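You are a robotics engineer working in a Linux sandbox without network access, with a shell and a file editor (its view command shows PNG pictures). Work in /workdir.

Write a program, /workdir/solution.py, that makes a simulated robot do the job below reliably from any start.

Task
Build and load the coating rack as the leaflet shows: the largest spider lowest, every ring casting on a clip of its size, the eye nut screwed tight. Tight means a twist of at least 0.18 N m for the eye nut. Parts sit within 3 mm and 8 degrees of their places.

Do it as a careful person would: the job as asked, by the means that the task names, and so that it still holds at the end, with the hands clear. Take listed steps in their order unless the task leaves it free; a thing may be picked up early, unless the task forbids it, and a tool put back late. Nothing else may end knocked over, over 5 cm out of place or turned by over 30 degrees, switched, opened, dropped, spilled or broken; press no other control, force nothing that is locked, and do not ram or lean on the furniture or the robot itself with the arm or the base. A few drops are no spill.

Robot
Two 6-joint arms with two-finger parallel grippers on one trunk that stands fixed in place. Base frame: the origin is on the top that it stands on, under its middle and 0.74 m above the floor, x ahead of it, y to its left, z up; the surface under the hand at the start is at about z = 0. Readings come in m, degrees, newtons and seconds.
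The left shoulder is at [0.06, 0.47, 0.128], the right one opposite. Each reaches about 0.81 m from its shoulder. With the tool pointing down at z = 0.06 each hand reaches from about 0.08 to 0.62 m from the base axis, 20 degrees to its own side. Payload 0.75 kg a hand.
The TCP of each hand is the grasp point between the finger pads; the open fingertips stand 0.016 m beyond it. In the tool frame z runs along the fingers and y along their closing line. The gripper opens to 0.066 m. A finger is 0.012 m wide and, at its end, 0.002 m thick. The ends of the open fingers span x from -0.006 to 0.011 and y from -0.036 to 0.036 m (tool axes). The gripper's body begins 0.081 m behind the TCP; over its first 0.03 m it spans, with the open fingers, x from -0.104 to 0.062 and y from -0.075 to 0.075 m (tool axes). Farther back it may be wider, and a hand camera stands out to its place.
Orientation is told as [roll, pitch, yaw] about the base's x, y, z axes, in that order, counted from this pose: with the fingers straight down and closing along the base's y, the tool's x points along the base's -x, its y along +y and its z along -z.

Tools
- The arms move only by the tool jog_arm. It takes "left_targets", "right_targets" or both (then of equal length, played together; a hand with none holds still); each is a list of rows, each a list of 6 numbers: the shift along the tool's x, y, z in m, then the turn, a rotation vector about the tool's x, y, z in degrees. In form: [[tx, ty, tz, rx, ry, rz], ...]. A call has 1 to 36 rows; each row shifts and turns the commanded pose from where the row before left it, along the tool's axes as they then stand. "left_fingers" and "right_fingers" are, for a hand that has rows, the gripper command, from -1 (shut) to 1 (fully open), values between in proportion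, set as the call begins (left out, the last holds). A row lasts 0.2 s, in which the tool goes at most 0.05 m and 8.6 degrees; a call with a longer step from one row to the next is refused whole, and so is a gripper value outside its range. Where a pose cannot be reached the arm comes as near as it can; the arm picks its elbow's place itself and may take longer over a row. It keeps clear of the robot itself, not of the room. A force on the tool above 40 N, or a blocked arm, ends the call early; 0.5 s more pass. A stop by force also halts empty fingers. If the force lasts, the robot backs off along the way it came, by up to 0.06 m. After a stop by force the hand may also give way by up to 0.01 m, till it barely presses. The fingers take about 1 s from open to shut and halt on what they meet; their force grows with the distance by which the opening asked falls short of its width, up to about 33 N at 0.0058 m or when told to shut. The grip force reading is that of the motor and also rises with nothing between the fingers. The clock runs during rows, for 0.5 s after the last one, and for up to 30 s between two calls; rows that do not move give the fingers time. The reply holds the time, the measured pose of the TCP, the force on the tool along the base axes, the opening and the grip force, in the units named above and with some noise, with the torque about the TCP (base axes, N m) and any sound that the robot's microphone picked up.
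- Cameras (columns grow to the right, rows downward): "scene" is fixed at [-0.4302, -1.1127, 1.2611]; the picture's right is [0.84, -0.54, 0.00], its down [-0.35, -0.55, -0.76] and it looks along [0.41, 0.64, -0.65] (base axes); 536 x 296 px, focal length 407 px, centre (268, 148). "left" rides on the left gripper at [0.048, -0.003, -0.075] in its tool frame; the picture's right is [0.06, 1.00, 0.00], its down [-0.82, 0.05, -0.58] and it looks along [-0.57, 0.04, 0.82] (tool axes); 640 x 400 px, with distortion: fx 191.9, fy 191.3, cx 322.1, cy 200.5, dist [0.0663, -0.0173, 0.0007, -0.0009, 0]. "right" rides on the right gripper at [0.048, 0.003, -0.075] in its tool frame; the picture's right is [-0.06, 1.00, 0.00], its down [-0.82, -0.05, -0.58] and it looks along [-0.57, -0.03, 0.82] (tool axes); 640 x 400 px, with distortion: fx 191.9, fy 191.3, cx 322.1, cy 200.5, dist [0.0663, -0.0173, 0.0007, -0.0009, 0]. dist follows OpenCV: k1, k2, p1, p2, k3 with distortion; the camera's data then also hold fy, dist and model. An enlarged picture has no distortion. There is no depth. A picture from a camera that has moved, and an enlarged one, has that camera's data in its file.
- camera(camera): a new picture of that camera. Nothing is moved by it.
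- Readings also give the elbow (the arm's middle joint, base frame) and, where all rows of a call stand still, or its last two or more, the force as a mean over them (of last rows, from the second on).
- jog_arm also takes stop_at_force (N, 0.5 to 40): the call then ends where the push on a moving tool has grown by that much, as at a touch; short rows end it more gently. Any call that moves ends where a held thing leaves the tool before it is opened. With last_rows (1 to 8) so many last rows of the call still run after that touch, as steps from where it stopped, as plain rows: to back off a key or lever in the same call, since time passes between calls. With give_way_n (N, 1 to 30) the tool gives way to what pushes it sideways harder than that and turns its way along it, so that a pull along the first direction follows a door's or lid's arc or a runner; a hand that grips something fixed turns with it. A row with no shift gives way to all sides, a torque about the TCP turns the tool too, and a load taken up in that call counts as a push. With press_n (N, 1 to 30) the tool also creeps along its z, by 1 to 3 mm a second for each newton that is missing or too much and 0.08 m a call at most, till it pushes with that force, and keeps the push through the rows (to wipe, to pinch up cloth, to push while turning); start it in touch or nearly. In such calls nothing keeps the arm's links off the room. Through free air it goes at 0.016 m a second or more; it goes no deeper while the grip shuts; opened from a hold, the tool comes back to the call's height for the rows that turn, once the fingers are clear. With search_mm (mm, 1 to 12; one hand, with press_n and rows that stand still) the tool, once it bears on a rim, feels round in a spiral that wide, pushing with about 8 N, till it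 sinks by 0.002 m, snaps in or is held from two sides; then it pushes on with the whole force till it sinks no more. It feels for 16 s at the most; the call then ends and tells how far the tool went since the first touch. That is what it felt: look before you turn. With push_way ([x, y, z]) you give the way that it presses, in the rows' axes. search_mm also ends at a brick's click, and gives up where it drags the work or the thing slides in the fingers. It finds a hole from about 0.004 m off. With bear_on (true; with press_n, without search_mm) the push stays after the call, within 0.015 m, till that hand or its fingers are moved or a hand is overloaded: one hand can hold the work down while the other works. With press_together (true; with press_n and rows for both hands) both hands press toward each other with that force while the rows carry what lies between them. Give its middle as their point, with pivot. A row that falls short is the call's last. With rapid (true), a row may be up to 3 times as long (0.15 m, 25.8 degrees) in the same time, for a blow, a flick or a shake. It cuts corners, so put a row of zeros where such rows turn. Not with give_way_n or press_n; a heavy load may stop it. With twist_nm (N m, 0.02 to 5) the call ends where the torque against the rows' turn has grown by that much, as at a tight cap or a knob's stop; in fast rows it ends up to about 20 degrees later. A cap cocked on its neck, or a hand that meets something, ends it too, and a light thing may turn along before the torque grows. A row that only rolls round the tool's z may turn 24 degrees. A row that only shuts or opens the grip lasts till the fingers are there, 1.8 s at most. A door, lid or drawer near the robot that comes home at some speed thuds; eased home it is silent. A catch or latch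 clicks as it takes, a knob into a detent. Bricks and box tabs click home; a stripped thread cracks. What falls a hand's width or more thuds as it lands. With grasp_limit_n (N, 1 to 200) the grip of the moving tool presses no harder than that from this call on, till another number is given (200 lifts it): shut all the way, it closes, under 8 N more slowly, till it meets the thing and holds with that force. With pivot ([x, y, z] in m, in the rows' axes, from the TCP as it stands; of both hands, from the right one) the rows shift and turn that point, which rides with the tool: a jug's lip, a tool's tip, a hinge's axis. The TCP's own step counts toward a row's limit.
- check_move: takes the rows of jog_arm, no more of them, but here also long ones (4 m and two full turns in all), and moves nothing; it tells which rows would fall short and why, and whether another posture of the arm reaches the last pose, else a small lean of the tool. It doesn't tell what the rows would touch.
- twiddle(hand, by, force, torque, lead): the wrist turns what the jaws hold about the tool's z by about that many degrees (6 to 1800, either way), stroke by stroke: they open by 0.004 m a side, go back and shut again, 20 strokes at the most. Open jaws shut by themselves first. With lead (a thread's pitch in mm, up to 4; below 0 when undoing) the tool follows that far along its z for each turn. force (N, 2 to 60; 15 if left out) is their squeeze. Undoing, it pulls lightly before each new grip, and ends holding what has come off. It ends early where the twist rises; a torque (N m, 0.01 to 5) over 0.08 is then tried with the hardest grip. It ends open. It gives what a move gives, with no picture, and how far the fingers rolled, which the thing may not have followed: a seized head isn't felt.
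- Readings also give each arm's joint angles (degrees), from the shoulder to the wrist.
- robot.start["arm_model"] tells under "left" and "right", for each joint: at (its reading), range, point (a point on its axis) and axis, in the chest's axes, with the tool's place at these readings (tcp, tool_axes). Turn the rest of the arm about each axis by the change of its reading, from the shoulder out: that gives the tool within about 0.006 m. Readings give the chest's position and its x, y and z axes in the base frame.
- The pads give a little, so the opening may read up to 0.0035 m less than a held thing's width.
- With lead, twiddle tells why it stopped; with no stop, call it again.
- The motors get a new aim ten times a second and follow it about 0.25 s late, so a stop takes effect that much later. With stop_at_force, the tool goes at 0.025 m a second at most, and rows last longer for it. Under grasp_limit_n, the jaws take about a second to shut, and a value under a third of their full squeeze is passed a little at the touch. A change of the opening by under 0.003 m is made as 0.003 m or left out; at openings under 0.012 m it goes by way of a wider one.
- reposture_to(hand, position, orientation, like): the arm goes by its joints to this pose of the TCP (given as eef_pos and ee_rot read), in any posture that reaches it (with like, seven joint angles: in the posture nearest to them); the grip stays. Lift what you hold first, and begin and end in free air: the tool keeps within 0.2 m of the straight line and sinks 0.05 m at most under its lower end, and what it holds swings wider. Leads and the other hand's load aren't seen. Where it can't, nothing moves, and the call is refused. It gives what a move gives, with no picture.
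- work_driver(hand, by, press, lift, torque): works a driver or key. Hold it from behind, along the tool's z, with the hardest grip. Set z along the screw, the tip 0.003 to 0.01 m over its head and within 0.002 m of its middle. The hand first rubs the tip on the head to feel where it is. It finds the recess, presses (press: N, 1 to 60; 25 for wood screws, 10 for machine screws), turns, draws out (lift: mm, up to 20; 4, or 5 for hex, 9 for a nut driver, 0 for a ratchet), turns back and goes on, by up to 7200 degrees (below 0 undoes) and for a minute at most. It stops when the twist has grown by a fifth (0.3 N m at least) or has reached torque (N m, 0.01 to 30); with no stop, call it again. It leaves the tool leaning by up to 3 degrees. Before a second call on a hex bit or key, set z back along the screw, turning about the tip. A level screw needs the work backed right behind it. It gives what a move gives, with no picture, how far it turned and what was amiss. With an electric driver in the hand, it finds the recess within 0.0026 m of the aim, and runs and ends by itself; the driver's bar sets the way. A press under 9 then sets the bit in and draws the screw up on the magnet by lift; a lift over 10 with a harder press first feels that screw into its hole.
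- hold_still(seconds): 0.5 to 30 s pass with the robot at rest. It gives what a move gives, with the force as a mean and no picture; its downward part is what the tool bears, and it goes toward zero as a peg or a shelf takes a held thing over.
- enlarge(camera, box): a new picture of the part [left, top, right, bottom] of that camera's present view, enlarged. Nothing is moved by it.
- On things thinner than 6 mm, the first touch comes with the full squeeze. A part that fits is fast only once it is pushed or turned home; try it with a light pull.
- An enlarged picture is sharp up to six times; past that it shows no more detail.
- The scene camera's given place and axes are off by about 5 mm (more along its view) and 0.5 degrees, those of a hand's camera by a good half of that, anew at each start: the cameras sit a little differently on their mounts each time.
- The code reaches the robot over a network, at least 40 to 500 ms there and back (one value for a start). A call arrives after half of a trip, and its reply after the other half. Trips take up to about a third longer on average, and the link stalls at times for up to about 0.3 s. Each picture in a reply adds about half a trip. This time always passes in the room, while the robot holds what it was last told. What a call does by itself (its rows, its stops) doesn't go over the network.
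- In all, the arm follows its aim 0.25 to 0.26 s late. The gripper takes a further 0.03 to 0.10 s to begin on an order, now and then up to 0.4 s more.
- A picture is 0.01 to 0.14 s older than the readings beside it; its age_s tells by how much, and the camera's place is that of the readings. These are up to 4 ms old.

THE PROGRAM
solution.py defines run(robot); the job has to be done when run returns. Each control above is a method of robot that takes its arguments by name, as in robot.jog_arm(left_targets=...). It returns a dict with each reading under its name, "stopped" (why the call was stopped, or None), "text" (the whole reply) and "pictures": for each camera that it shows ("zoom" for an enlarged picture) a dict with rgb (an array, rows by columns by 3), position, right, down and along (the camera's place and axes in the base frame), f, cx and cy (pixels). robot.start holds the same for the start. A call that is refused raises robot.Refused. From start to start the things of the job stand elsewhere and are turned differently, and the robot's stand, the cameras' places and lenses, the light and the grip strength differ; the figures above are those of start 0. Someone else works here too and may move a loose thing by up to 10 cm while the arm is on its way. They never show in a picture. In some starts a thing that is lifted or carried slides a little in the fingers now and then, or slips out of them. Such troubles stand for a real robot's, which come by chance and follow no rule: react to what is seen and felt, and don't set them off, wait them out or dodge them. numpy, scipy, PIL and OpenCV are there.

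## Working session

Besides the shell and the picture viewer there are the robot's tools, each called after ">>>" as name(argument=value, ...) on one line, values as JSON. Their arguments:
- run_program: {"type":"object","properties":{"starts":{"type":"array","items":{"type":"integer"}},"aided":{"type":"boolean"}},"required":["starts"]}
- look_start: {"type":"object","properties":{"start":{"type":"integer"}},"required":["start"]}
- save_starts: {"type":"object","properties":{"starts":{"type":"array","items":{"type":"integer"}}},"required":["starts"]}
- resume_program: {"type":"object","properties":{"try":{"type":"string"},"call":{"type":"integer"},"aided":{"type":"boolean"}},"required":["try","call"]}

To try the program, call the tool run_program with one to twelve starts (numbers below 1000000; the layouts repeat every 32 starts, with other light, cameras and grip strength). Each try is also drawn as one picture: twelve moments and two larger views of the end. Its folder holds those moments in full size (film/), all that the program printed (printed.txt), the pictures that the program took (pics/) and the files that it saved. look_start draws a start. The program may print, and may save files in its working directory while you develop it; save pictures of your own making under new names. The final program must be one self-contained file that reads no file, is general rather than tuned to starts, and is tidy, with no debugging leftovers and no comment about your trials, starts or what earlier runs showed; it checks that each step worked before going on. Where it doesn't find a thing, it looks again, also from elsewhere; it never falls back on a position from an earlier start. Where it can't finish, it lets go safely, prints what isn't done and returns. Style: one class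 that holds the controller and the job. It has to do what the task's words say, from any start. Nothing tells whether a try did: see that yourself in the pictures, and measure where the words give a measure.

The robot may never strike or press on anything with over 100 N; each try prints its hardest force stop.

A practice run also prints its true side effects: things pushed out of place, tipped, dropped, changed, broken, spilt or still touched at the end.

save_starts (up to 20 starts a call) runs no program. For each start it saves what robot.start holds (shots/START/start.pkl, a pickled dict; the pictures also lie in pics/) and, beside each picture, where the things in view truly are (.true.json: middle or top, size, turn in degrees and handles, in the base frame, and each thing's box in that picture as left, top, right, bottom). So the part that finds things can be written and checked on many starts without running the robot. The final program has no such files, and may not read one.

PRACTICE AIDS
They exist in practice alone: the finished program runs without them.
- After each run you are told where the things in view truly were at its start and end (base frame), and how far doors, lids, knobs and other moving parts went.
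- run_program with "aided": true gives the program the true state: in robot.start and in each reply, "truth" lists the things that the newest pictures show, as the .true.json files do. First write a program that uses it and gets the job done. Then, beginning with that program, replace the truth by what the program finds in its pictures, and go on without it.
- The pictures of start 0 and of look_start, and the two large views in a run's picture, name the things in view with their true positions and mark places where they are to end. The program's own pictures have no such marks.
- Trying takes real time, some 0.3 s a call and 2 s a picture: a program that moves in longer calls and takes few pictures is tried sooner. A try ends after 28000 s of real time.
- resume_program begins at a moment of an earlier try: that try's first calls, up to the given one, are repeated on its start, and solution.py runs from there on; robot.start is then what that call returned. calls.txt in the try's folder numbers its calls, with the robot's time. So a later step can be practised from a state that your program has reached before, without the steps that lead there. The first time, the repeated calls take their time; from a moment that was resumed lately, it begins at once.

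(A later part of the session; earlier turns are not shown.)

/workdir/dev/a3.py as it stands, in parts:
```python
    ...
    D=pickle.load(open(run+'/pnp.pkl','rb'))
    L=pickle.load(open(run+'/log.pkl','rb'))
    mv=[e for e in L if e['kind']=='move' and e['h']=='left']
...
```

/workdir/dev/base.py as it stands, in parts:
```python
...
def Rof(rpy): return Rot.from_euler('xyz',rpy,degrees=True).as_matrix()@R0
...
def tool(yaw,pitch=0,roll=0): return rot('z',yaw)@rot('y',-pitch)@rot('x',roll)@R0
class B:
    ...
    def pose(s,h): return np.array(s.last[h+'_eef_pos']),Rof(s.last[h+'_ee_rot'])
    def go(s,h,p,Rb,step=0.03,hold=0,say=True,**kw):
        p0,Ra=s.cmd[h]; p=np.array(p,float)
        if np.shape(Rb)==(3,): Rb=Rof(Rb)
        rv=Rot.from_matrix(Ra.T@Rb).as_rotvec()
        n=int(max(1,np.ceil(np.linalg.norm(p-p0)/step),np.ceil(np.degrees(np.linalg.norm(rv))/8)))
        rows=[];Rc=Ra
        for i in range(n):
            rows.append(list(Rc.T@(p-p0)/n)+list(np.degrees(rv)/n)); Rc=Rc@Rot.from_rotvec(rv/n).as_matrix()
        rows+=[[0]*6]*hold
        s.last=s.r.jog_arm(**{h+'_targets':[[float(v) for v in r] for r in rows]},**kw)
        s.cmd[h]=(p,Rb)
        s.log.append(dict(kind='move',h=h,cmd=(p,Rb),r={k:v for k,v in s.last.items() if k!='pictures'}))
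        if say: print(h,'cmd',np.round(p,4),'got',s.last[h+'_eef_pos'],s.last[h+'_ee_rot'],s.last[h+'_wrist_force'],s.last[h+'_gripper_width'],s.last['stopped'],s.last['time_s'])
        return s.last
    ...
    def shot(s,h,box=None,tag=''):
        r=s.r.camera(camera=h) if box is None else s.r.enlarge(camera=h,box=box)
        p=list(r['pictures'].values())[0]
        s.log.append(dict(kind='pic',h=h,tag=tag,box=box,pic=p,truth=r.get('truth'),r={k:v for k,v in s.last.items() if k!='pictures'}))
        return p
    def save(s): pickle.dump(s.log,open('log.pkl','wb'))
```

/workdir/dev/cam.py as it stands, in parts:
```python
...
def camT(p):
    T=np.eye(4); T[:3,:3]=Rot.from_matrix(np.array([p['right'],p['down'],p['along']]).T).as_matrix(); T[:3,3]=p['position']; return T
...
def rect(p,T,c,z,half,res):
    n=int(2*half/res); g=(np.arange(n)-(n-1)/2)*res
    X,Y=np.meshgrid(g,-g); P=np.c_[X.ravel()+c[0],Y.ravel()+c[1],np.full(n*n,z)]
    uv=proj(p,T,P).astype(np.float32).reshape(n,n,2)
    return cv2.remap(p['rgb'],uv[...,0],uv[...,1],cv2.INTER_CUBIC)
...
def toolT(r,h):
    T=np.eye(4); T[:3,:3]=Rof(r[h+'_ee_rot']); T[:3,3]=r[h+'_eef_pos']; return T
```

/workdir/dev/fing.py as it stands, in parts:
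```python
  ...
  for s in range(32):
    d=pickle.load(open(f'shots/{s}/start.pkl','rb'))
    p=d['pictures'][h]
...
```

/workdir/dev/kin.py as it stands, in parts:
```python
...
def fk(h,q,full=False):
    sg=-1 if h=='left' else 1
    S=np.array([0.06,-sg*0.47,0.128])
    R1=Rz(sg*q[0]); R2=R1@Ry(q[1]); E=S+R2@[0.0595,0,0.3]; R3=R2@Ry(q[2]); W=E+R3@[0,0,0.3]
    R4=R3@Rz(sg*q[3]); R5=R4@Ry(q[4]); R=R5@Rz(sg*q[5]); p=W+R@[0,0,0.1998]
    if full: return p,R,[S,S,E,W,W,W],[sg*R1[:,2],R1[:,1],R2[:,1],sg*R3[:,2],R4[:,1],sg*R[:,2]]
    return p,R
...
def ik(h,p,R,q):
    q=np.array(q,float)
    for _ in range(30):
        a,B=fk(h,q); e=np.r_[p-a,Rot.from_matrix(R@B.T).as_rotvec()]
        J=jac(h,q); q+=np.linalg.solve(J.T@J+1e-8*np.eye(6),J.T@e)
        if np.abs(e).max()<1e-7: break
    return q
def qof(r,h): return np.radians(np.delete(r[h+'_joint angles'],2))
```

View /workdir/view/a.png

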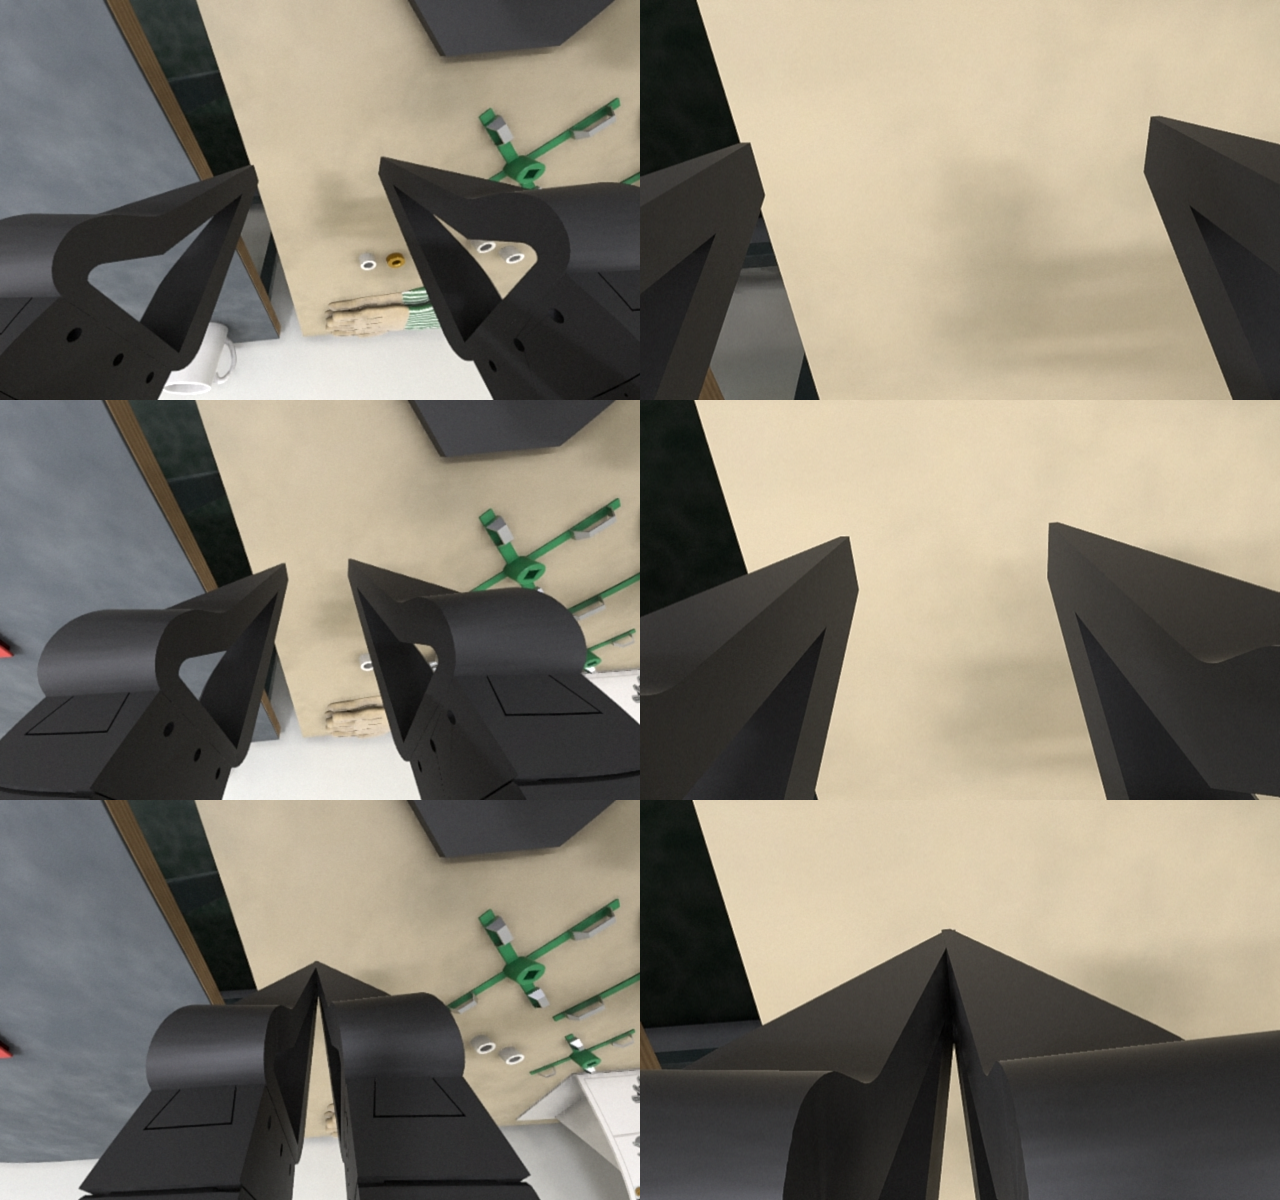

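```bash
cd /workdir; cat > dev/a5.py <<'E'
import pickle,sys; sys.path.insert(0,'dev')
from cam import *
import json
np.set_printoptions(precision=3,suppress=True,linewidth=170)
tiles=[]
for s in range(32):
    d=pickle.load(open(f'shots/{s}/start.pkl','rb'))
    p=d['pictures']['scene'];T=camT(p)
    n=rect(p,T,[0.35,-0.05],0.004,0.7,0.004)[:,:,::-1]
    n=np.rot90(n)[70:290].copy()
    for y in np.arange(-0.6,0.7,0.2): cv2.line(n,(int(175-(y+0.05)/0.004),0),(int(175-(y+0.05)/0.004),220),(0,0,255) if abs(y)<.01 else (255,128,0))
    for x in (0,0.3,0.6): cv2.line(n,(0,int(105-(x-0.35)/0.004)),(350,int(105-(x-0.35)/0.004)),(255,128,0))
    cv2.putText(n,str(s),(5,20),0,0.7,(0,0,255),2); tiles.append(n)
cv2.imwrite('view/a.png',np.vstack([np.hstack(tiles[i:i+5]) for i in range(0,30,5)]))
E
python3 dev/a5.py
```

```text
(no output)
```

View /workdir/view/a.png

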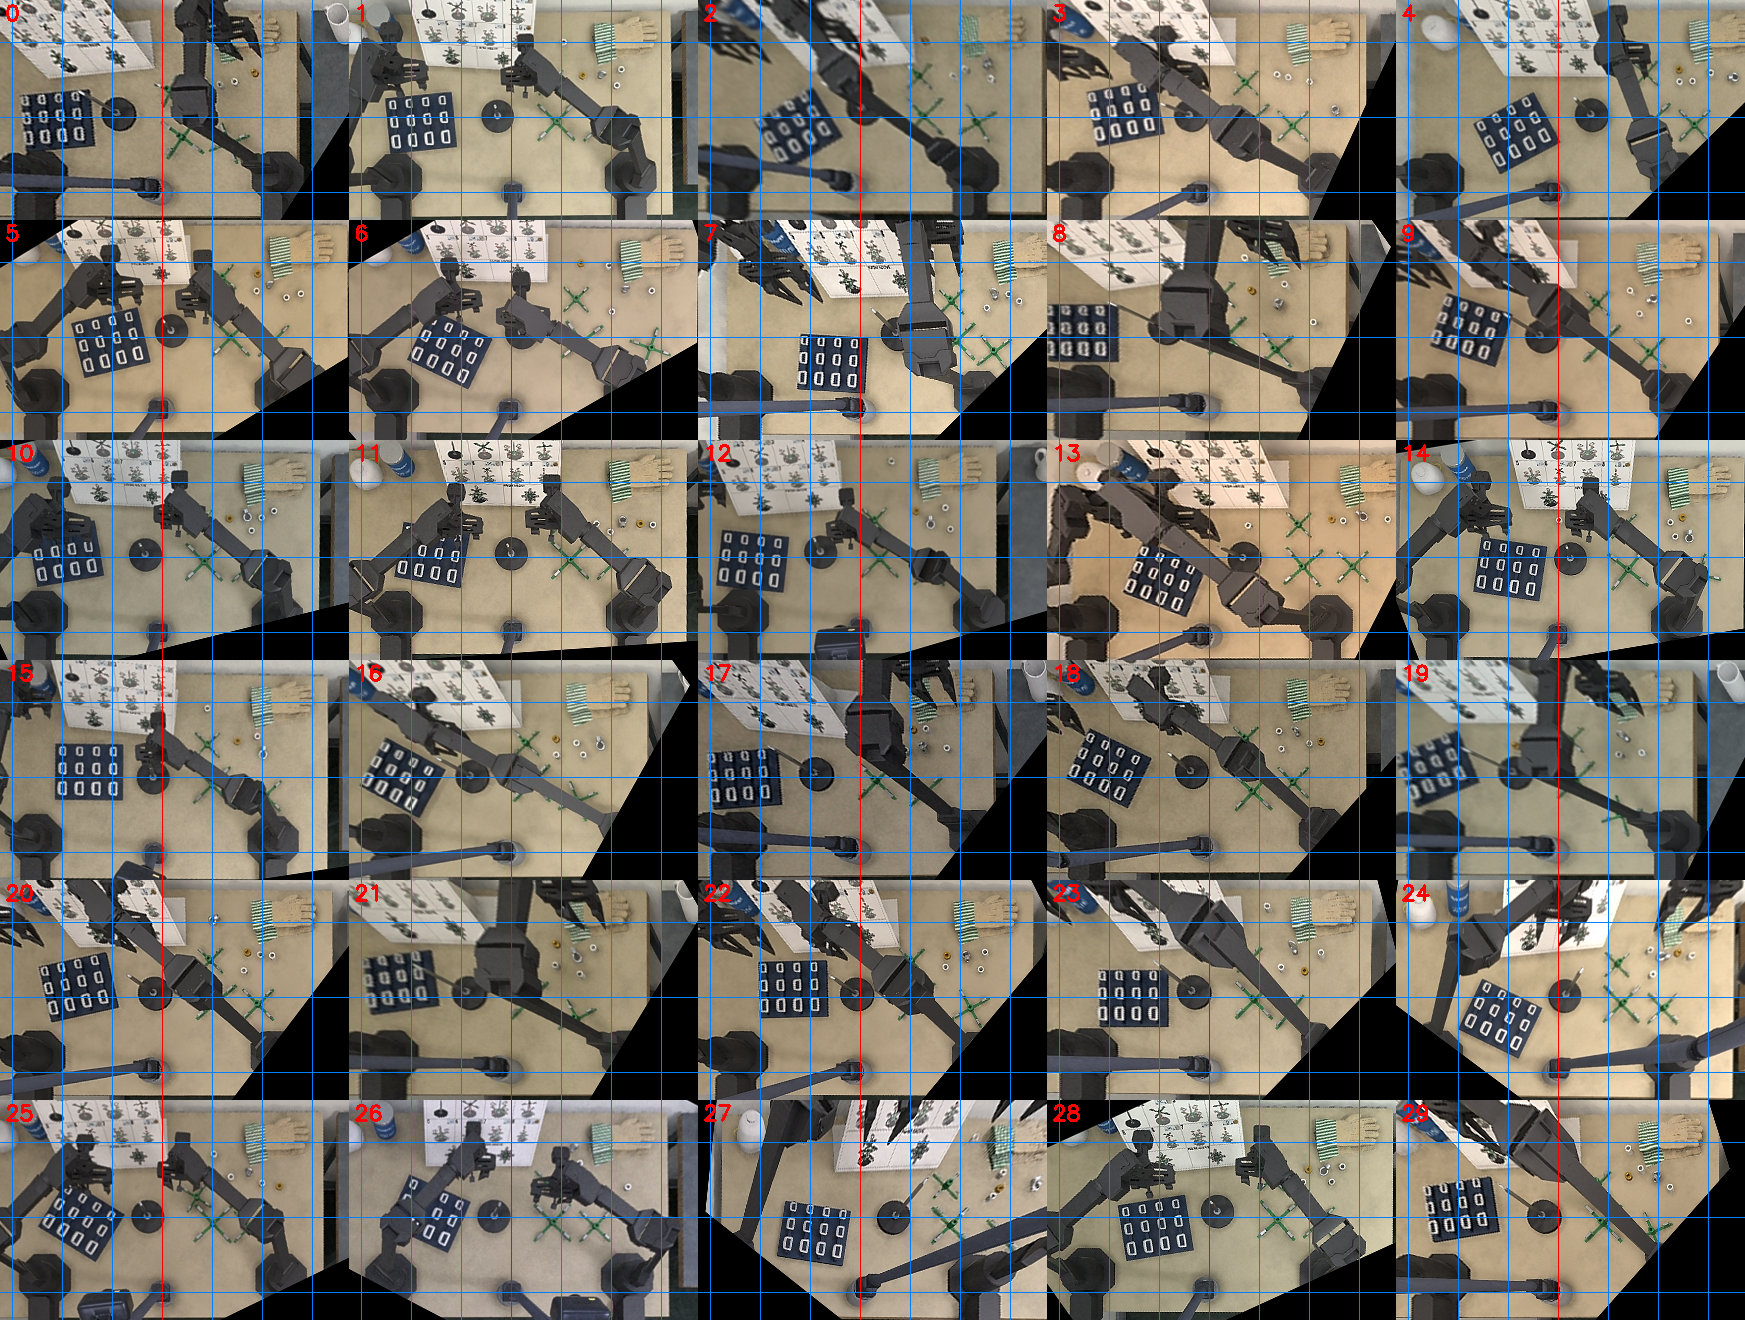

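```bash
cd /workdir; cat >> dev/base.py <<'E'
    def zoom(s,h,X,rad,tag=''):
        p0=s.r.start['pictures'][h]; Rt=Rof(s.r.start[h+'_ee_rot'])
        Rm=Rt.T@np.array([p0['right'],p0['down'],p0['along']]).T; tm=Rt.T@(p0['position']-s.r.start[h+'_eef_pos'])
        p,R=s.pose(h); c=Rm.T@(R.T@(np.array(X)-p)-tm)
        u,v=cv2.projectPoints(c[None],np.zeros(3),np.zeros(3),np.array([[191.9,0,322],[0,191.3,200.5],[0,0,1]]),np.array(p0['dist']))[0].ravel()
        r=max(33,192*rad/c[2]); u=np.clip(u,1.6*r,640-1.6*r); v=np.clip(v,r,400-r)
        return s.shot(h,box=[int(u-1.6*r),int(v-r),int(u+1.6*r),int(v+r)],tag=tag)
E
cat dev/base.py > solution.py; cat >> solution.py <<'E'
def run(robot):
    b=B(robot)
    h='right'
    def go(p,R): b.go(h,p,R,hold=2,say=False)
    def view(c,yaw,pitch,roll,dist,rad,tag):
        R=tool(yaw,pitch,roll); d=R@np.array([-0.25,0,0.97]); go(np.array(c)+R@[0.048,0,0]*0.45-d*dist,R)
        b.shot(h,tag=tag+'_full'); b.zoom(h,c,rad,tag)
    b.go('left',[0.25,0.4,0.22],[0,0,0],say=False)
    go([0.3,-0.3,0.2],tool(0))
    for c,tag,rad in (([0.27,-0.395,0.01],'ms',0.1),([0.445,-0.205,0.01],'ss',0.08)):
        for yaw,pitch,roll in ((20,-20,0),(70,0,0),(110,10,0),(-50,-20,10)):
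            view(c,yaw,pitch,roll,0.11,rad,tag); b.zoom(h,c,0.02,tag+'hub')
    for yaw,pitch,roll in ((0,-20,0),(90,15,0),(-60,0,0),(45,25,0)):
        view([0.455,-0.445,0.01],yaw,pitch,roll,0.07,0.035,'nut')
        b.zoom(h,[0.44,-0.50,0.01],0.02,'collar');b.zoom(h,[0.395,-0.383,0.01],0.02,'spacer')
    go([0.3,-0.3,0.2],tool(0))
    S=np.array([0.31,0.003,0])
    for p,R in (([0.3,-0.03,0.19],tool(60)),([0.25,-0.05,0.17],tool(20)),([0.33,-0.06,0.15],tool(90,10)),([0.27,-0.09,0.10],tool(65,30)),([0.22,-0.03,0.17],tool(0,10))):
        go(p,R); b.shot(h,tag='st_full'); b.zoom(h,S+[0,0,0.13],0.025,'sttop'); b.zoom(h,S+[0,0,0.03],0.07,'stbot')
    go([0.2,-0.2,0.2],tool(0))
    c=np.array([0.222,-0.152,0.01])
    b.save()
E
```

```text
(no output)
```

>>> run_program(starts=[11], aided=true)

```text
start 11: the program ran to its end; ended at 74 s after 76 calls; force stops 0; side effects: none; picture: runs/007_start11/film.png
truly, at the start (base frame, m): spacer middle [0.427, -0.327, 0.008], turned -91.0 degrees; large spider middle [0.285, -0.225, 0.01], turned -45.0 degrees; large ring casting middle [0.255, 0.439, 0.023], turned -10.0 degrees; large ring casting middle [0.243, 0.374, 0.023], turned -10.0 degrees; large ring casting middle [0.232, 0.309, 0.023], turned -10.0 degrees; large ring casting middle [0.221, 0.244, 0.023], turned -10.0 degrees; spacer middle [0.395, -0.383, 0.008], turned -90.0 degrees; medium spider middle [0.27, -0.395, 0.01], turned -45.0 degrees; medium ring casting middle [0.332, 0.426, 0.023], turned -10.0 degrees; medium ring casting middle [0.32, 0.361, 0.023], turned -10.0 degrees; medium ring casting middle [0.309, 0.296, 0.023], turned -10.0 degrees; medium ring casting middle [0.298, 0.231, 0.023], turned -10.0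 degrees; spacer middle [0.422, -0.55, 0.008], turned 75.0 degrees; small spider middle [0.445, -0.205, 0.01], turned -45.0 degrees; small ring casting middle [0.399, 0.414, 0.023], turned -10.0 degrees; small ring casting middle [0.387, 0.349, 0.023], turned -10.0 degrees
truly, at the end (base frame, m): spacer middle [0.427, -0.327, 0.008], turned -91.0 degrees; large spider middle [0.285, -0.225, 0.01], turned -45.0 degrees; large ring casting middle [0.255, 0.439, 0.023], turned -10.0 degrees; large ring casting middle [0.243, 0.374, 0.023], turned -10.0 degrees; large ring casting middle [0.232, 0.309, 0.023], turned -10.0 degrees; large ring casting middle [0.221, 0.244, 0.023], turned -10.0 degrees; spacer middle [0.395, -0.383, 0.008], turned -90.0 degrees; medium spider middle [0.27, -0.395, 0.01], turned -45.0 degrees; medium ring casting middle [0.332, 0.426, 0.023], turned -10.0 degrees; medium ring casting middle [0.32, 0.361, 0.023], turned -10.0 degrees; medium ring casting middle [0.309, 0.296, 0.023], turned -10.0 degrees; medium ring casting middle [0.298, 0.231, 0.023], turned -10.0 degrees; spacer middle [0.422, -0.55, 0.008], turned 75.0 degrees; small spider middle [0.445, -0.205, 0.01], turned -45.0 degrees; small ring casting middle [0.399, 0.414, 0.023], turned -10.0 degrees; small ring casting middle [0.387, 0.349, 0.023], turned -10.0 degrees
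```

```bash
cd /workdir; cat > dev/tags.py <<'E'
import pickle,sys,cv2,numpy as np
# tags.py run out cols scale tag[,tag] [slice]
L=pickle.load(open(sys.argv[1]+'/log.pkl','rb')); cols=int(sys.argv[3]); sc=float(sys.argv[4]); tags=sys.argv[5].split(',')
P=[(i,e) for i,e in enumerate(L) if e['kind']=='pic' and (e['tag'] in tags or tags==['all'])]
if len(sys.argv)>6: P=eval('P[%s]'%sys.argv[6])
ims=[]
for i,e in P:
    im=e['pic']['rgb'][:,:,::-1]; im=cv2.copyMakeBorder(im,0,max(0,400-im.shape[0]),0,max(0,640-im.shape[1]),0)[:400,:640]
    im=cv2.resize(im,None,fx=sc,fy=sc,interpolation=cv2.INTER_AREA); cv2.putText(im,f"{i} {e['tag']}",(4,14),0,0.5,(0,0,255),1); ims.append(im)
while len(ims)%cols: ims.append(ims[0]*0)
cv2.imwrite(sys.argv[2],np.vstack([np.hstack(ims[i:i+cols]) for i in range(0,len(ims),cols)]))
E
python3 dev/tags.py runs/007_start11 view/a.png 2 1 sttop,stbot :8; python3 dev/tags.py runs/007_start11 view/b.png 2 1 nut,ss ::1
```

```text
(no output)
```

View /workdir/view/a.png

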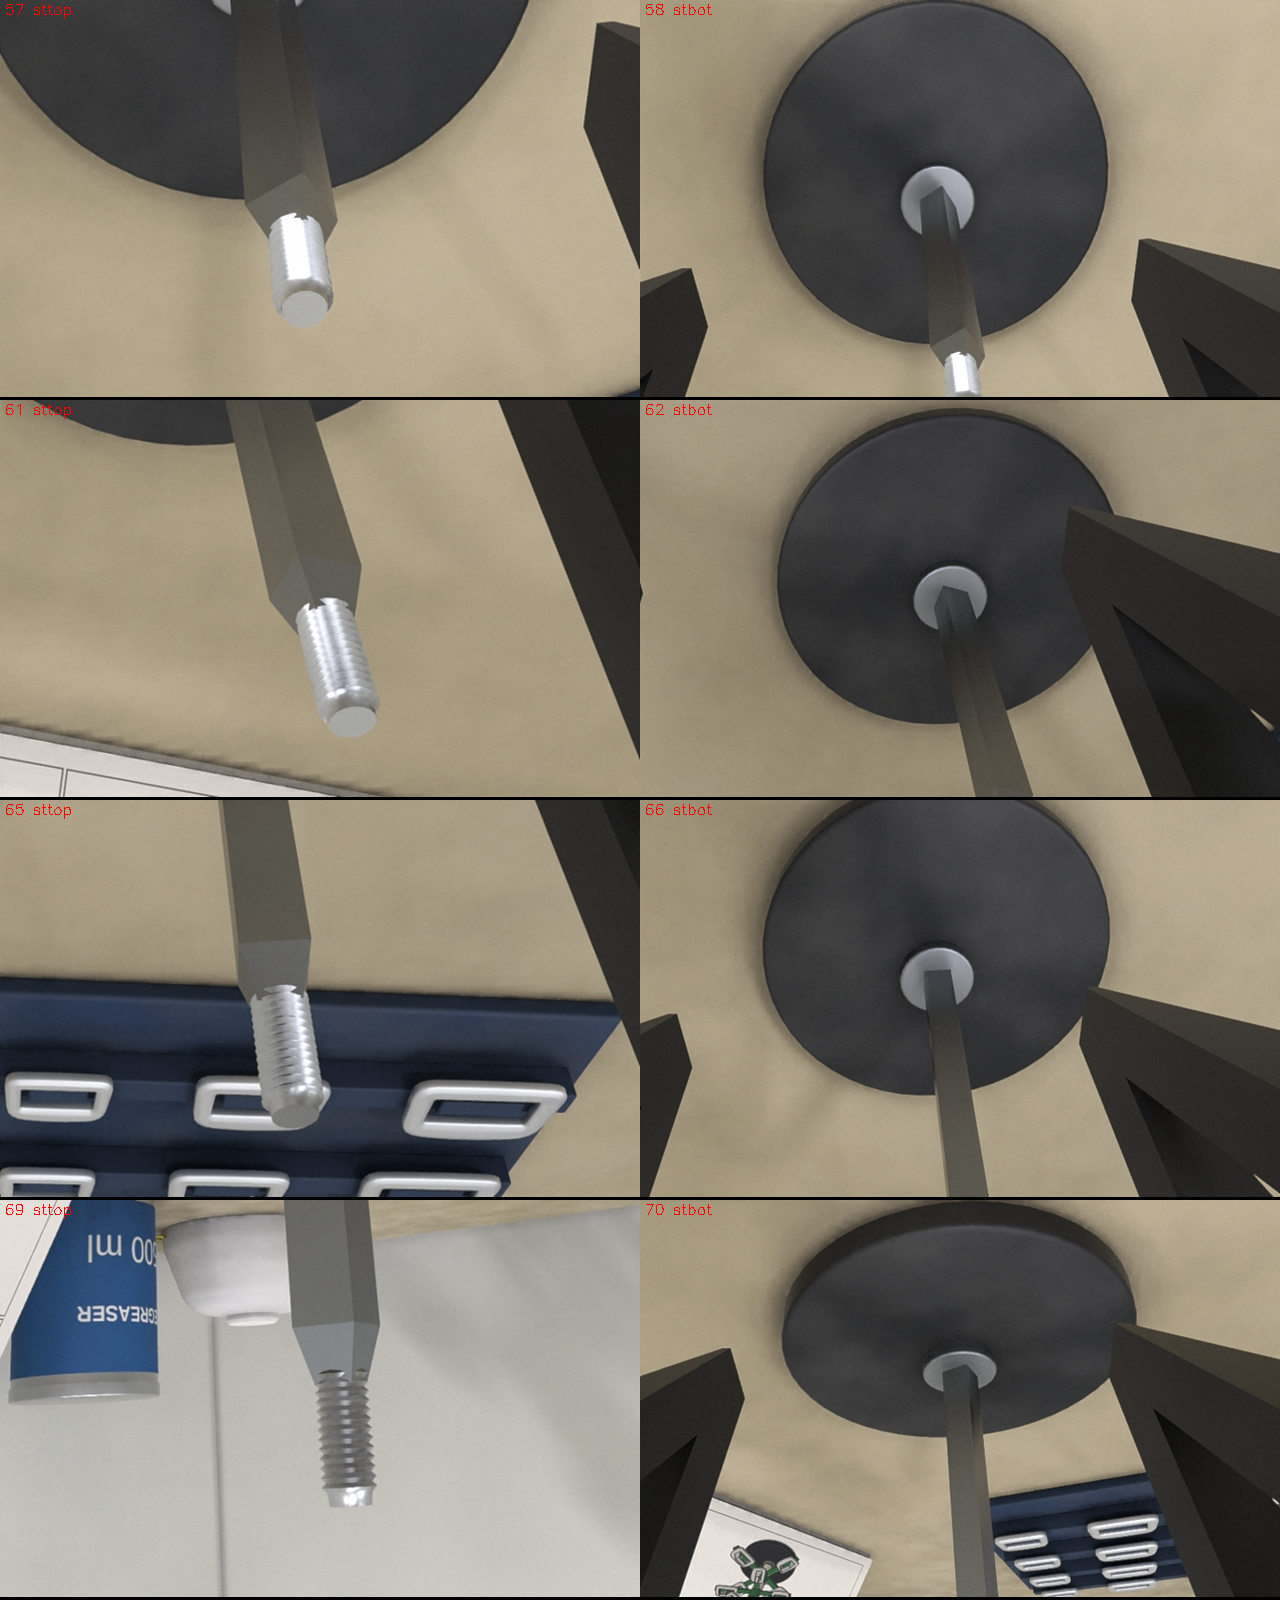

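View /workdir/view/b.png

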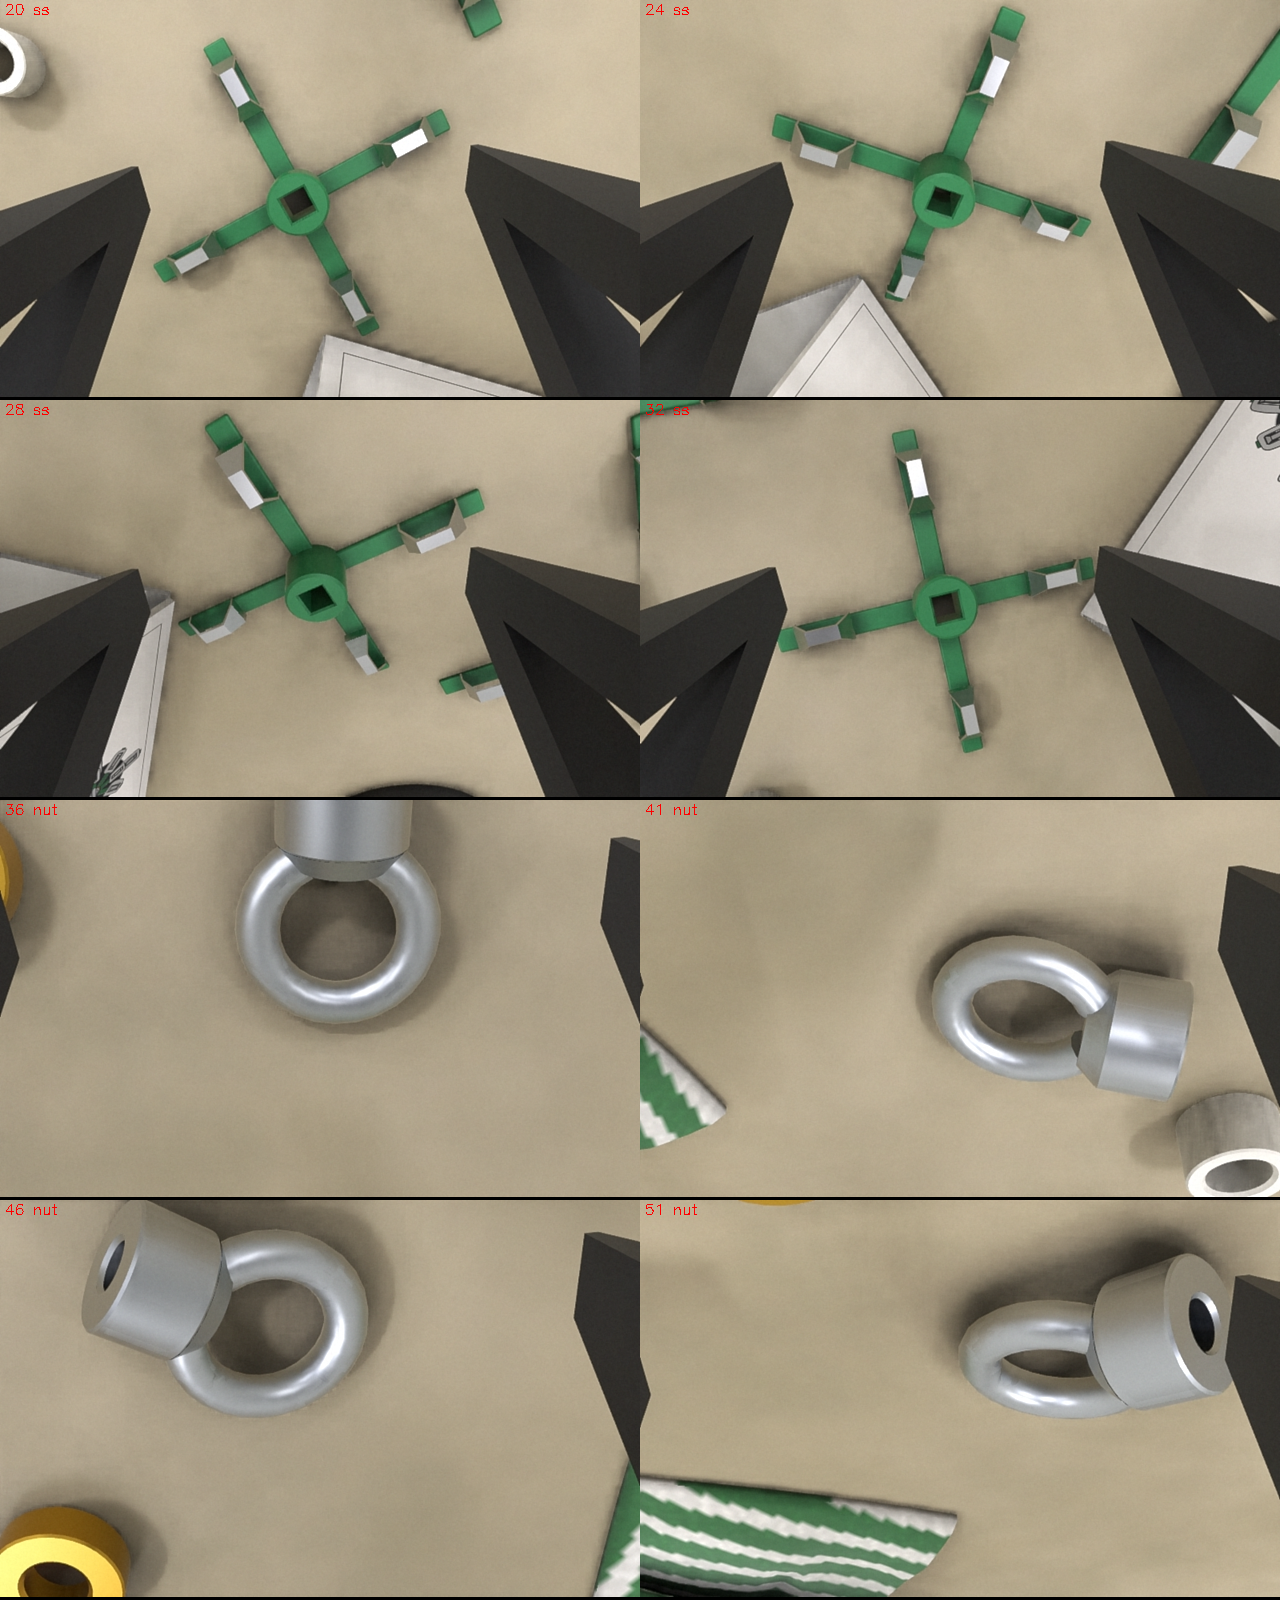

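```bash
cd /workdir; cat dev/base.py > solution.py; tail -n +3 dev/kin.py >> solution.py; cat >> solution.py <<'E'
def run(robot):
    b=B(robot)
    h='left'
    T=robot.start['truth']
    c=np.mean([t['centre'] for t in T if t['name']=='medium ring casting'],0)
    b.go(h,c+[0.0,0,0.13],tool(-20,-10),hold=2,say=False)
    q0=ik(h,*b.cmd[h],qof(b.last,h))
    def gq(q,tag,hold=0,pic=False):
        b.go(h,*fk(h,q),hold=hold,say=False); b.log[-1].update(tag=tag,qc=q.copy())
        if pic: b.shot(h,tag='tray')
    for i in range(6): gq(q0,'still',pic=True)
    for i in range(3):
        b.last=robot.hold_still(seconds=1.0); b.log.append(dict(kind='move',h=h,tag='hold',qc=q0,cmd=b.cmd[h],r={k:v for k,v in b.last.items() if k!='pictures'})); b.shot(h,tag='tray')
    sg=np.array([1,1,-1,1,1,1.])
    for a in list(np.arange(0,1.6,0.15))+list(np.arange(1.5,-1.0,-0.15)): gq(q0+sg*np.radians(a),'ramp',pic=True)
    for a in (1,1,1,-1,-1,-1,0,0,0): gq(q0+sg*np.radians(a),'step',pic=True)
    b.save()
E
cat > dev/a6.py <<'E'
import pickle,sys; sys.path.insert(0,'dev')
from cam import *
np.set_printoptions(precision=2,suppress=True,linewidth=170,floatmode='fixed')
run=sys.argv[1]
L=pickle.load(open(run+'/log.pkl','rb')); D={d[6]['r']['time_s']:d for d in pickle.load(open(run+'/pnp.pkl','rb'))}
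q0=None;M=None
for e in L:
    if e['kind']!='move' or 'qc' not in e: continue
    h=e['h'];r=e['r'];qm=ik(h,np.array(r[h+'_eef_pos']),Rof(r[h+'_ee_rot']),qof(r,h))
    if q0 is None: q0=e['qc']
    d=D.get(r['time_s']); s=''
    if d:
        if M is None: M=np.linalg.inv(toolT(r,h))@d[1]
        Te=d[1]@np.linalg.inv(M); s=np.degrees(ik(h,Te[:3,3],Te[:3,:3],qm)-q0); s=str(s)+' '+str((Te[:3,3]-r[h+'_eef_pos'])*1e3)
    print(e['tag'],r['time_s'],'%.2f'%np.degrees(e['qc']-q0)[0],np.degrees(qm-q0),s)
E
```

```text
(no output)
```

>>> run_program(starts=[11], aided=true)

```text
start 11: the program ran to its end; ended at 53 s after 93 calls; force stops 0; side effects: none; picture: runs/008_start11/film.png
truly, at the start (base frame, m): spacer middle [0.427, -0.327, 0.008], turned -91.0 degrees; large spider middle [0.285, -0.225, 0.01], turned -45.0 degrees; large ring casting middle [0.255, 0.439, 0.023], turned -10.0 degrees; large ring casting middle [0.243, 0.374, 0.023], turned -10.0 degrees; large ring casting middle [0.232, 0.309, 0.023], turned -10.0 degrees; large ring casting middle [0.221, 0.244, 0.023], turned -10.0 degrees; spacer middle [0.395, -0.383, 0.008], turned -90.0 degrees; medium spider middle [0.27, -0.395, 0.01], turned -45.0 degrees; medium ring casting middle [0.332, 0.426, 0.023], turned -10.0 degrees; medium ring casting middle [0.32, 0.361, 0.023], turned -10.0 degrees; medium ring casting middle [0.309, 0.296, 0.023], turned -10.0 degrees; medium ring casting middle [0.298, 0.231, 0.023], turned -10.0 degrees; spacer middle [0.422, -0.55, 0.008], turned 75.0 degrees; small spider middle [0.445, -0.205, 0.01], turned -45.0 degrees; small ring casting middle [0.399, 0.414, 0.023], turned -10.0 degrees; small ring casting middle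 [0.387, 0.349, 0.023], turned -10.0 degrees
truly, at the end (base frame, m): spacer middle [0.427, -0.327, 0.008], turned -91.0 degrees; large spider middle [0.285, -0.225, 0.01], turned -45.0 degrees; large ring casting middle [0.255, 0.439, 0.023], turned -10.0 degrees; large ring casting middle [0.243, 0.374, 0.023], turned -10.0 degrees; large ring casting middle [0.232, 0.309, 0.023], turned -10.0 degrees; large ring casting middle [0.221, 0.244, 0.023], turned -10.0 degrees; spacer middle [0.395, -0.383, 0.008], turned -90.0 degrees; medium spider middle [0.27, -0.395, 0.01], turned -45.0 degrees; medium ring casting middle [0.332, 0.426, 0.023], turned -10.0 degrees; medium ring casting middle [0.32, 0.361, 0.023], turned -10.0 degrees; medium ring casting middle [0.309, 0.296, 0.023], turned -10.0 degrees; medium ring casting middle [0.298, 0.231, 0.023], turned -10.0 degrees; spacer middle [0.422, -0.55, 0.008], turned 75.0 degrees; small spider middle [0.445, -0.205, 0.01], turned -45.0 degrees; small ring casting middle [0.399, 0.414, 0.023], turned -10.0 degrees; small ring casting middle [0.387, 0.349, 0.023], turned -10.0 degrees
```

```bash
cd /workdir; python3 dev/a2.py runs/008_start11 >/dev/null; python3 dev/a6.py runs/008_start11
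```

```text
still 3.3 0.00 [-0.07  0.49  0.01  0.54 -0.17 -0.14] [-0.07  0.49  0.01  0.54 -0.17 -0.14] [0.00 0.00 0.00]
still 4.3 0.00 [-0.08  0.47  0.04  0.54 -0.17 -0.14] [-0.06  0.44  0.07  0.53 -0.21 -0.12] [-0.06 -0.02 -0.01]
still 5.3 0.00 [-0.08  0.39  0.11  0.53 -0.27 -0.15] [-0.05  0.44  0.07  0.51 -0.20 -0.10] [-0.09 -0.13 -0.02]
still 6.4 0.00 [-0.08  0.38  0.13  0.53 -0.27 -0.14] [-0.06  0.38  0.13  0.52 -0.24 -0.14] [-0.11  0.01 -0.03]
still 7.4 0.00 [-0.08  0.35  0.16  0.53 -0.28 -0.15] [-0.09  0.38  0.13  0.54 -0.23 -0.16] [-0.01 -0.01 -0.01]
still 8.4 0.00 [-0.09  0.35  0.16  0.54 -0.28 -0.06] [-0.09  0.38  0.13  0.53 -0.23 -0.16] [-0.03  0.01 -0.00]
hold 10.3 0.00 [-0.10  0.32  0.19  0.54 -0.28 -0.07] [-0.08  0.35  0.16  0.52 -0.24 -0.15] [ 0.00 -0.03  0.02]
hold 12.1 0.00 [-0.12  0.31  0.18  0.54 -0.26 -0.09] [-0.09  0.29  0.21  0.52 -0.28 -0.14] [-0.12 -0.01 -0.01]
hold 13.9 0.00 [-0.13  0.30  0.19  0.54 -0.26 -0.10] [-0.08  0.30  0.19  0.50 -0.25 -0.12] [-0.10 -0.12  0.02]
ramp 15.0 0.00 [-0.13  0.30  0.19  0.54 -0.26 -0.10] [-0.06  0.27  0.21  0.49 -0.27 -0.10] [-0.18 -0.11  0.05]
ramp 16.0 0.15 [-0.12  0.23  0.24  0.52 -0.34 -0.09] [-0.07  0.25  0.23  0.49 -0.28 -0.11] [-0.22 -0.06 -0.02]
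ramp 17.1 0.30 [-0.08  0.27  0.12  0.65  0.03 -0.15] [-0.01  0.29  0.12  0.58  0.05 -0.10] [-0.12 -0.04 -0.12]
ramp 18.1 0.45 [0.27 0.18 0.18 0.62 0.06 0.19] [0.32 0.30 0.05 0.59 0.18 0.21] [ 0.16 -0.29  0.03]
ramp 19.1 0.60 [ 0.39  0.27 -0.09  0.74  0.21  0.31] [ 0.41  0.28 -0.09  0.69  0.22  0.29] [ 0.03  0.09 -0.03]
ramp 20.2 0.75 [ 0.71  0.31 -0.13  0.89  0.19  0.60] [ 0.77  0.32 -0.17  0.93  0.28  0.59] [-0.30 -0.37  0.22]
ramp 21.2 0.90 [ 0.67  0.34 -0.25  1.10  0.35  0.55] [ 0.75  0.42 -0.36  1.01  0.47  0.58] [ 0.09 -0.12  0.14]
ramp 22.3 1.05 [ 0.70  0.79 -0.63  1.28  0.77  0.57] [ 0.76  0.84 -0.68  1.24  0.89  0.58] [-0.23 -0.10  0.02]
ramp 23.4 1.20 [ 0.78  0.79 -0.73  1.37  0.85  0.54] [ 0.84  0.90 -0.86  1.30  0.97  0.59] [ 0.23 -0.21  0.07]
ramp 24.4 1.35 [ 1.03  0.81 -0.77  1.44  0.86  0.88] [ 1.08  0.89 -0.87  1.35  0.96  0.84] [ 0.16 -0.04  0.09]
ramp 25.4 1.50 [ 1.21  1.13 -0.95  1.63  1.08  1.04] [ 1.23  1.22 -1.12  1.61  1.31  1.03] [ 0.04 -0.05  0.44]
ramp 26.5 1.50 [ 1.15  1.14 -0.98  1.72  1.09  0.98] [ 1.22  1.20 -1.13  1.62  1.30  1.00] [0.02 0.00 0.47]
ramp 27.6 1.35 [ 1.19  1.20 -1.08  1.67  1.23  1.13] [ 1.22  1.22 -1.16  1.61  1.36  1.09] [0.03 0.08 0.39]
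ramp 28.6 1.20 [ 1.18  1.14 -1.01  1.63  1.03  1.11] [ 1.22  1.17 -1.13  1.55  1.19  1.10] [0.02 0.05 0.43]
ramp 29.6 1.05 [ 0.89  1.15 -1.08  1.58  1.11  0.84] [ 0.97  1.16 -1.10  1.48  1.15  0.83] [-0.07 -0.06  0.08]
ramp 30.7 0.90 [ 0.79  1.17 -1.08  1.44  1.01  0.74] [ 0.82  1.23 -1.15  1.40  1.09  0.68] [ 0.06 -0.05  0.06]
ramp 31.7 0.75 [ 0.77  1.07 -0.87  1.08  0.65  0.65] [ 0.74  1.17 -0.99  1.06  0.76  0.61] [0.31 0.05 0.06]
ramp 32.7 0.60 [ 0.67  1.13 -0.77  1.09  0.59  0.65] [ 0.71  1.21 -0.84  1.02  0.65  0.64] [ 0.15 -0.02 -0.07]
ramp 33.8 0.45 [ 0.37  1.07 -0.67  1.02  0.46  0.36] [ 0.44  1.18 -0.80  0.95  0.63  0.39] [ 0.06 -0.12  0.08]
ramp 34.9 0.30 [ 0.29  0.94 -0.53  0.70  0.41  0.31] [ 0.29  1.13 -0.68  0.66  0.53  0.22] [ 0.42 -0.06 -0.23]
ramp 36.0 0.15 [ 0.18  0.62 -0.14  0.70 -0.07  0.09] [ 0.20  0.74 -0.25  0.64  0.04  0.05] [ 0.22 -0.02 -0.08]
ramp 37.0 0.00 [-0.16  0.63 -0.15  0.64 -0.06 -0.24] [-0.16  0.66 -0.19  0.66 -0.00 -0.26] [-0.07 -0.09  0.04]
ramp 38.0 -0.15 [-0.20  0.39 -0.03  0.41 -0.11 -0.24] [-0.12  0.50 -0.10  0.35 -0.04 -0.19] [ 0.02 -0.26 -0.17]
ramp 39.1 -0.30 [-0.46  0.36  0.04  0.38 -0.15 -0.41] [-0.46  0.47 -0.03  0.36 -0.10 -0.45] [ 0.21 -0.06 -0.19]
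ramp 40.1 -0.45 [-0.52  0.29  0.18  0.06 -0.38 -0.33] [-0.53  0.35  0.10  0.05 -0.29 -0.42] [0.17 0.02 0.10]
ramp 41.1 -0.60 [-0.79 -0.23  0.57  0.06 -0.75 -1.09] [-0.76 -0.20  0.56  0.03 -0.73 -1.11] [ 0.02 -0.07 -0.10]
ramp 42.1 -0.75 [-0.84 -0.44  0.76 -0.18 -0.90 -1.21] [-0.77 -0.38  0.71 -0.26 -0.86 -1.15] [ 0.06 -0.17 -0.06]
ramp 43.2 -0.90 [-0.92 -0.46  0.77 -0.28 -0.87 -1.18] [-0.93 -0.43  0.75 -0.31 -0.87 -1.19] [ 0.14  0.08 -0.06]
step 44.2 1.00 [ 0.64  0.24 -0.07  1.29  0.25  0.50] [ 0.68  0.48 -0.29  1.25  0.58  0.46] [-0.02 -0.06 -0.06]
step 45.3 1.00 [ 0.64  0.49 -0.35  1.35  0.67  0.50] [ 0.72  0.55 -0.45  1.25  0.76  0.55] [ 0.10 -0.13  0.19]
step 46.4 1.00 [ 0.65  0.51 -0.39  1.35  0.69  0.51] [ 0.69  0.56 -0.48  1.28  0.77  0.50] [ 0.14 -0.05  0.20]
step 47.6 -1.00 [-0.93 -0.37  0.72 -0.45 -0.79 -1.07] [-0.98 -0.58  0.93 -0.52 -1.02 -1.19] [-0.10  0.60 -0.04]
step 48.6 -1.00 [-1.04 -0.68  1.02 -0.51 -1.09 -1.17] [-1.03 -0.67  1.04 -0.53 -1.11 -1.19] [ 0.02  0.07 -0.08]
step 49.7 -1.00 [-1.05 -0.68  1.03 -0.51 -1.09 -1.18] [-1.01 -0.65  1.02 -0.55 -1.08 -1.15] [-0.02 -0.06 -0.12]
step 50.7 0.00 [-0.38 -0.75  0.92  0.32 -0.72 -0.71] [-0.34 -0.69  0.83  0.31 -0.65 -0.68] [ 0.09 -0.27  0.16]
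step 51.8 0.00 [-0.28 -0.79  0.84  0.32 -0.69 -0.61] [-0.29 -0.70  0.75  0.33 -0.65 -0.64] [ 0.29 -0.12 -0.07]
step 52.8 0.00 [-0.33 -0.78  0.81  0.41 -0.68 -0.67] [-0.27 -0.72  0.75  0.32 -0.66 -0.62] [ 0.22 -0.12 -0.04]
```

```bash
cd /workdir; cat > dev/a7.py <<'E'
import pickle,sys; sys.path.insert(0,'dev')
from cam import *
L=pickle.load(open('runs/007_start11/log.pkl','rb'))
print([(i,e['tag']) for i,e in enumerate(L) if e['kind']=='pic'])
def R(i,c,z,half,res):
    p=L[i]['pic']; im=rect(p,camT(p),c,z,half,res)[:,:,::-1].copy(); n=im.shape[0]
    for k in np.arange(-0.2,0.2,0.01):
        x=int(round(n/2+k/res)); cv2.line(im,(x,0),(x,8),(0,0,255)); cv2.line(im,(0,x),(8,x),(0,0,255))
    return im
ms=[i for i,e in enumerate(L) if e.get('tag')=='ms']
cv2.imwrite('view/a.png',np.hstack([R(20,[0.445,-0.205],0.003,0.07,0.0002),R(ms[0],[0.27,-0.395],0.003,0.07,0.0002)]))
E
python3 dev/a7.py; python3 dev/tags.py runs/007_start11 view/b.png 3 0.8 sshub,mshub,collar,spacer 1:13
```

```text
[(3, 'ms_full'), (4, 'ms'), (5, 'mshub'), (7, 'ms_full'), (8, 'ms'), (9, 'mshub'), (11, 'ms_full'), (12, 'ms'), (13, 'mshub'), (15, 'ms_full'), (16, 'ms'), (17, 'mshub'), (19, 'ss_full'), (20, 'ss'), (21, 'sshub'), (23, 'ss_full'), (24, 'ss'), (25, 'sshub'), (27, 'ss_full'), (28, 'ss'), (29, 'sshub'), (31, 'ss_full'), (32, 'ss'), (33, 'sshub'), (35, 'nut_full'), (36, 'nut'), (37, 'collar'), (38, 'spacer'), (40, 'nut_full'), (41, 'nut'), (42, 'collar'), (43, 'spacer'), (45, 'nut_full'), (46, 'nut'), (47, 'collar'), (48, 'spacer'), (50, 'nut_full'), (51, 'nut'), (52, 'collar'), (53, 'spacer'), (56, 'st_full'), (57, 'sttop'), (58, 'stbot'), (60, 'st_full'), (61, 'sttop'), (62, 'stbot'), (64, 'st_full'), (65, 'sttop'), (66, 'stbot'), (68, 'st_full'), (69, 'sttop'), (70, 'stbot'), (72, 'st_full'),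 (73, 'sttop'), (74, 'stbot')]
```

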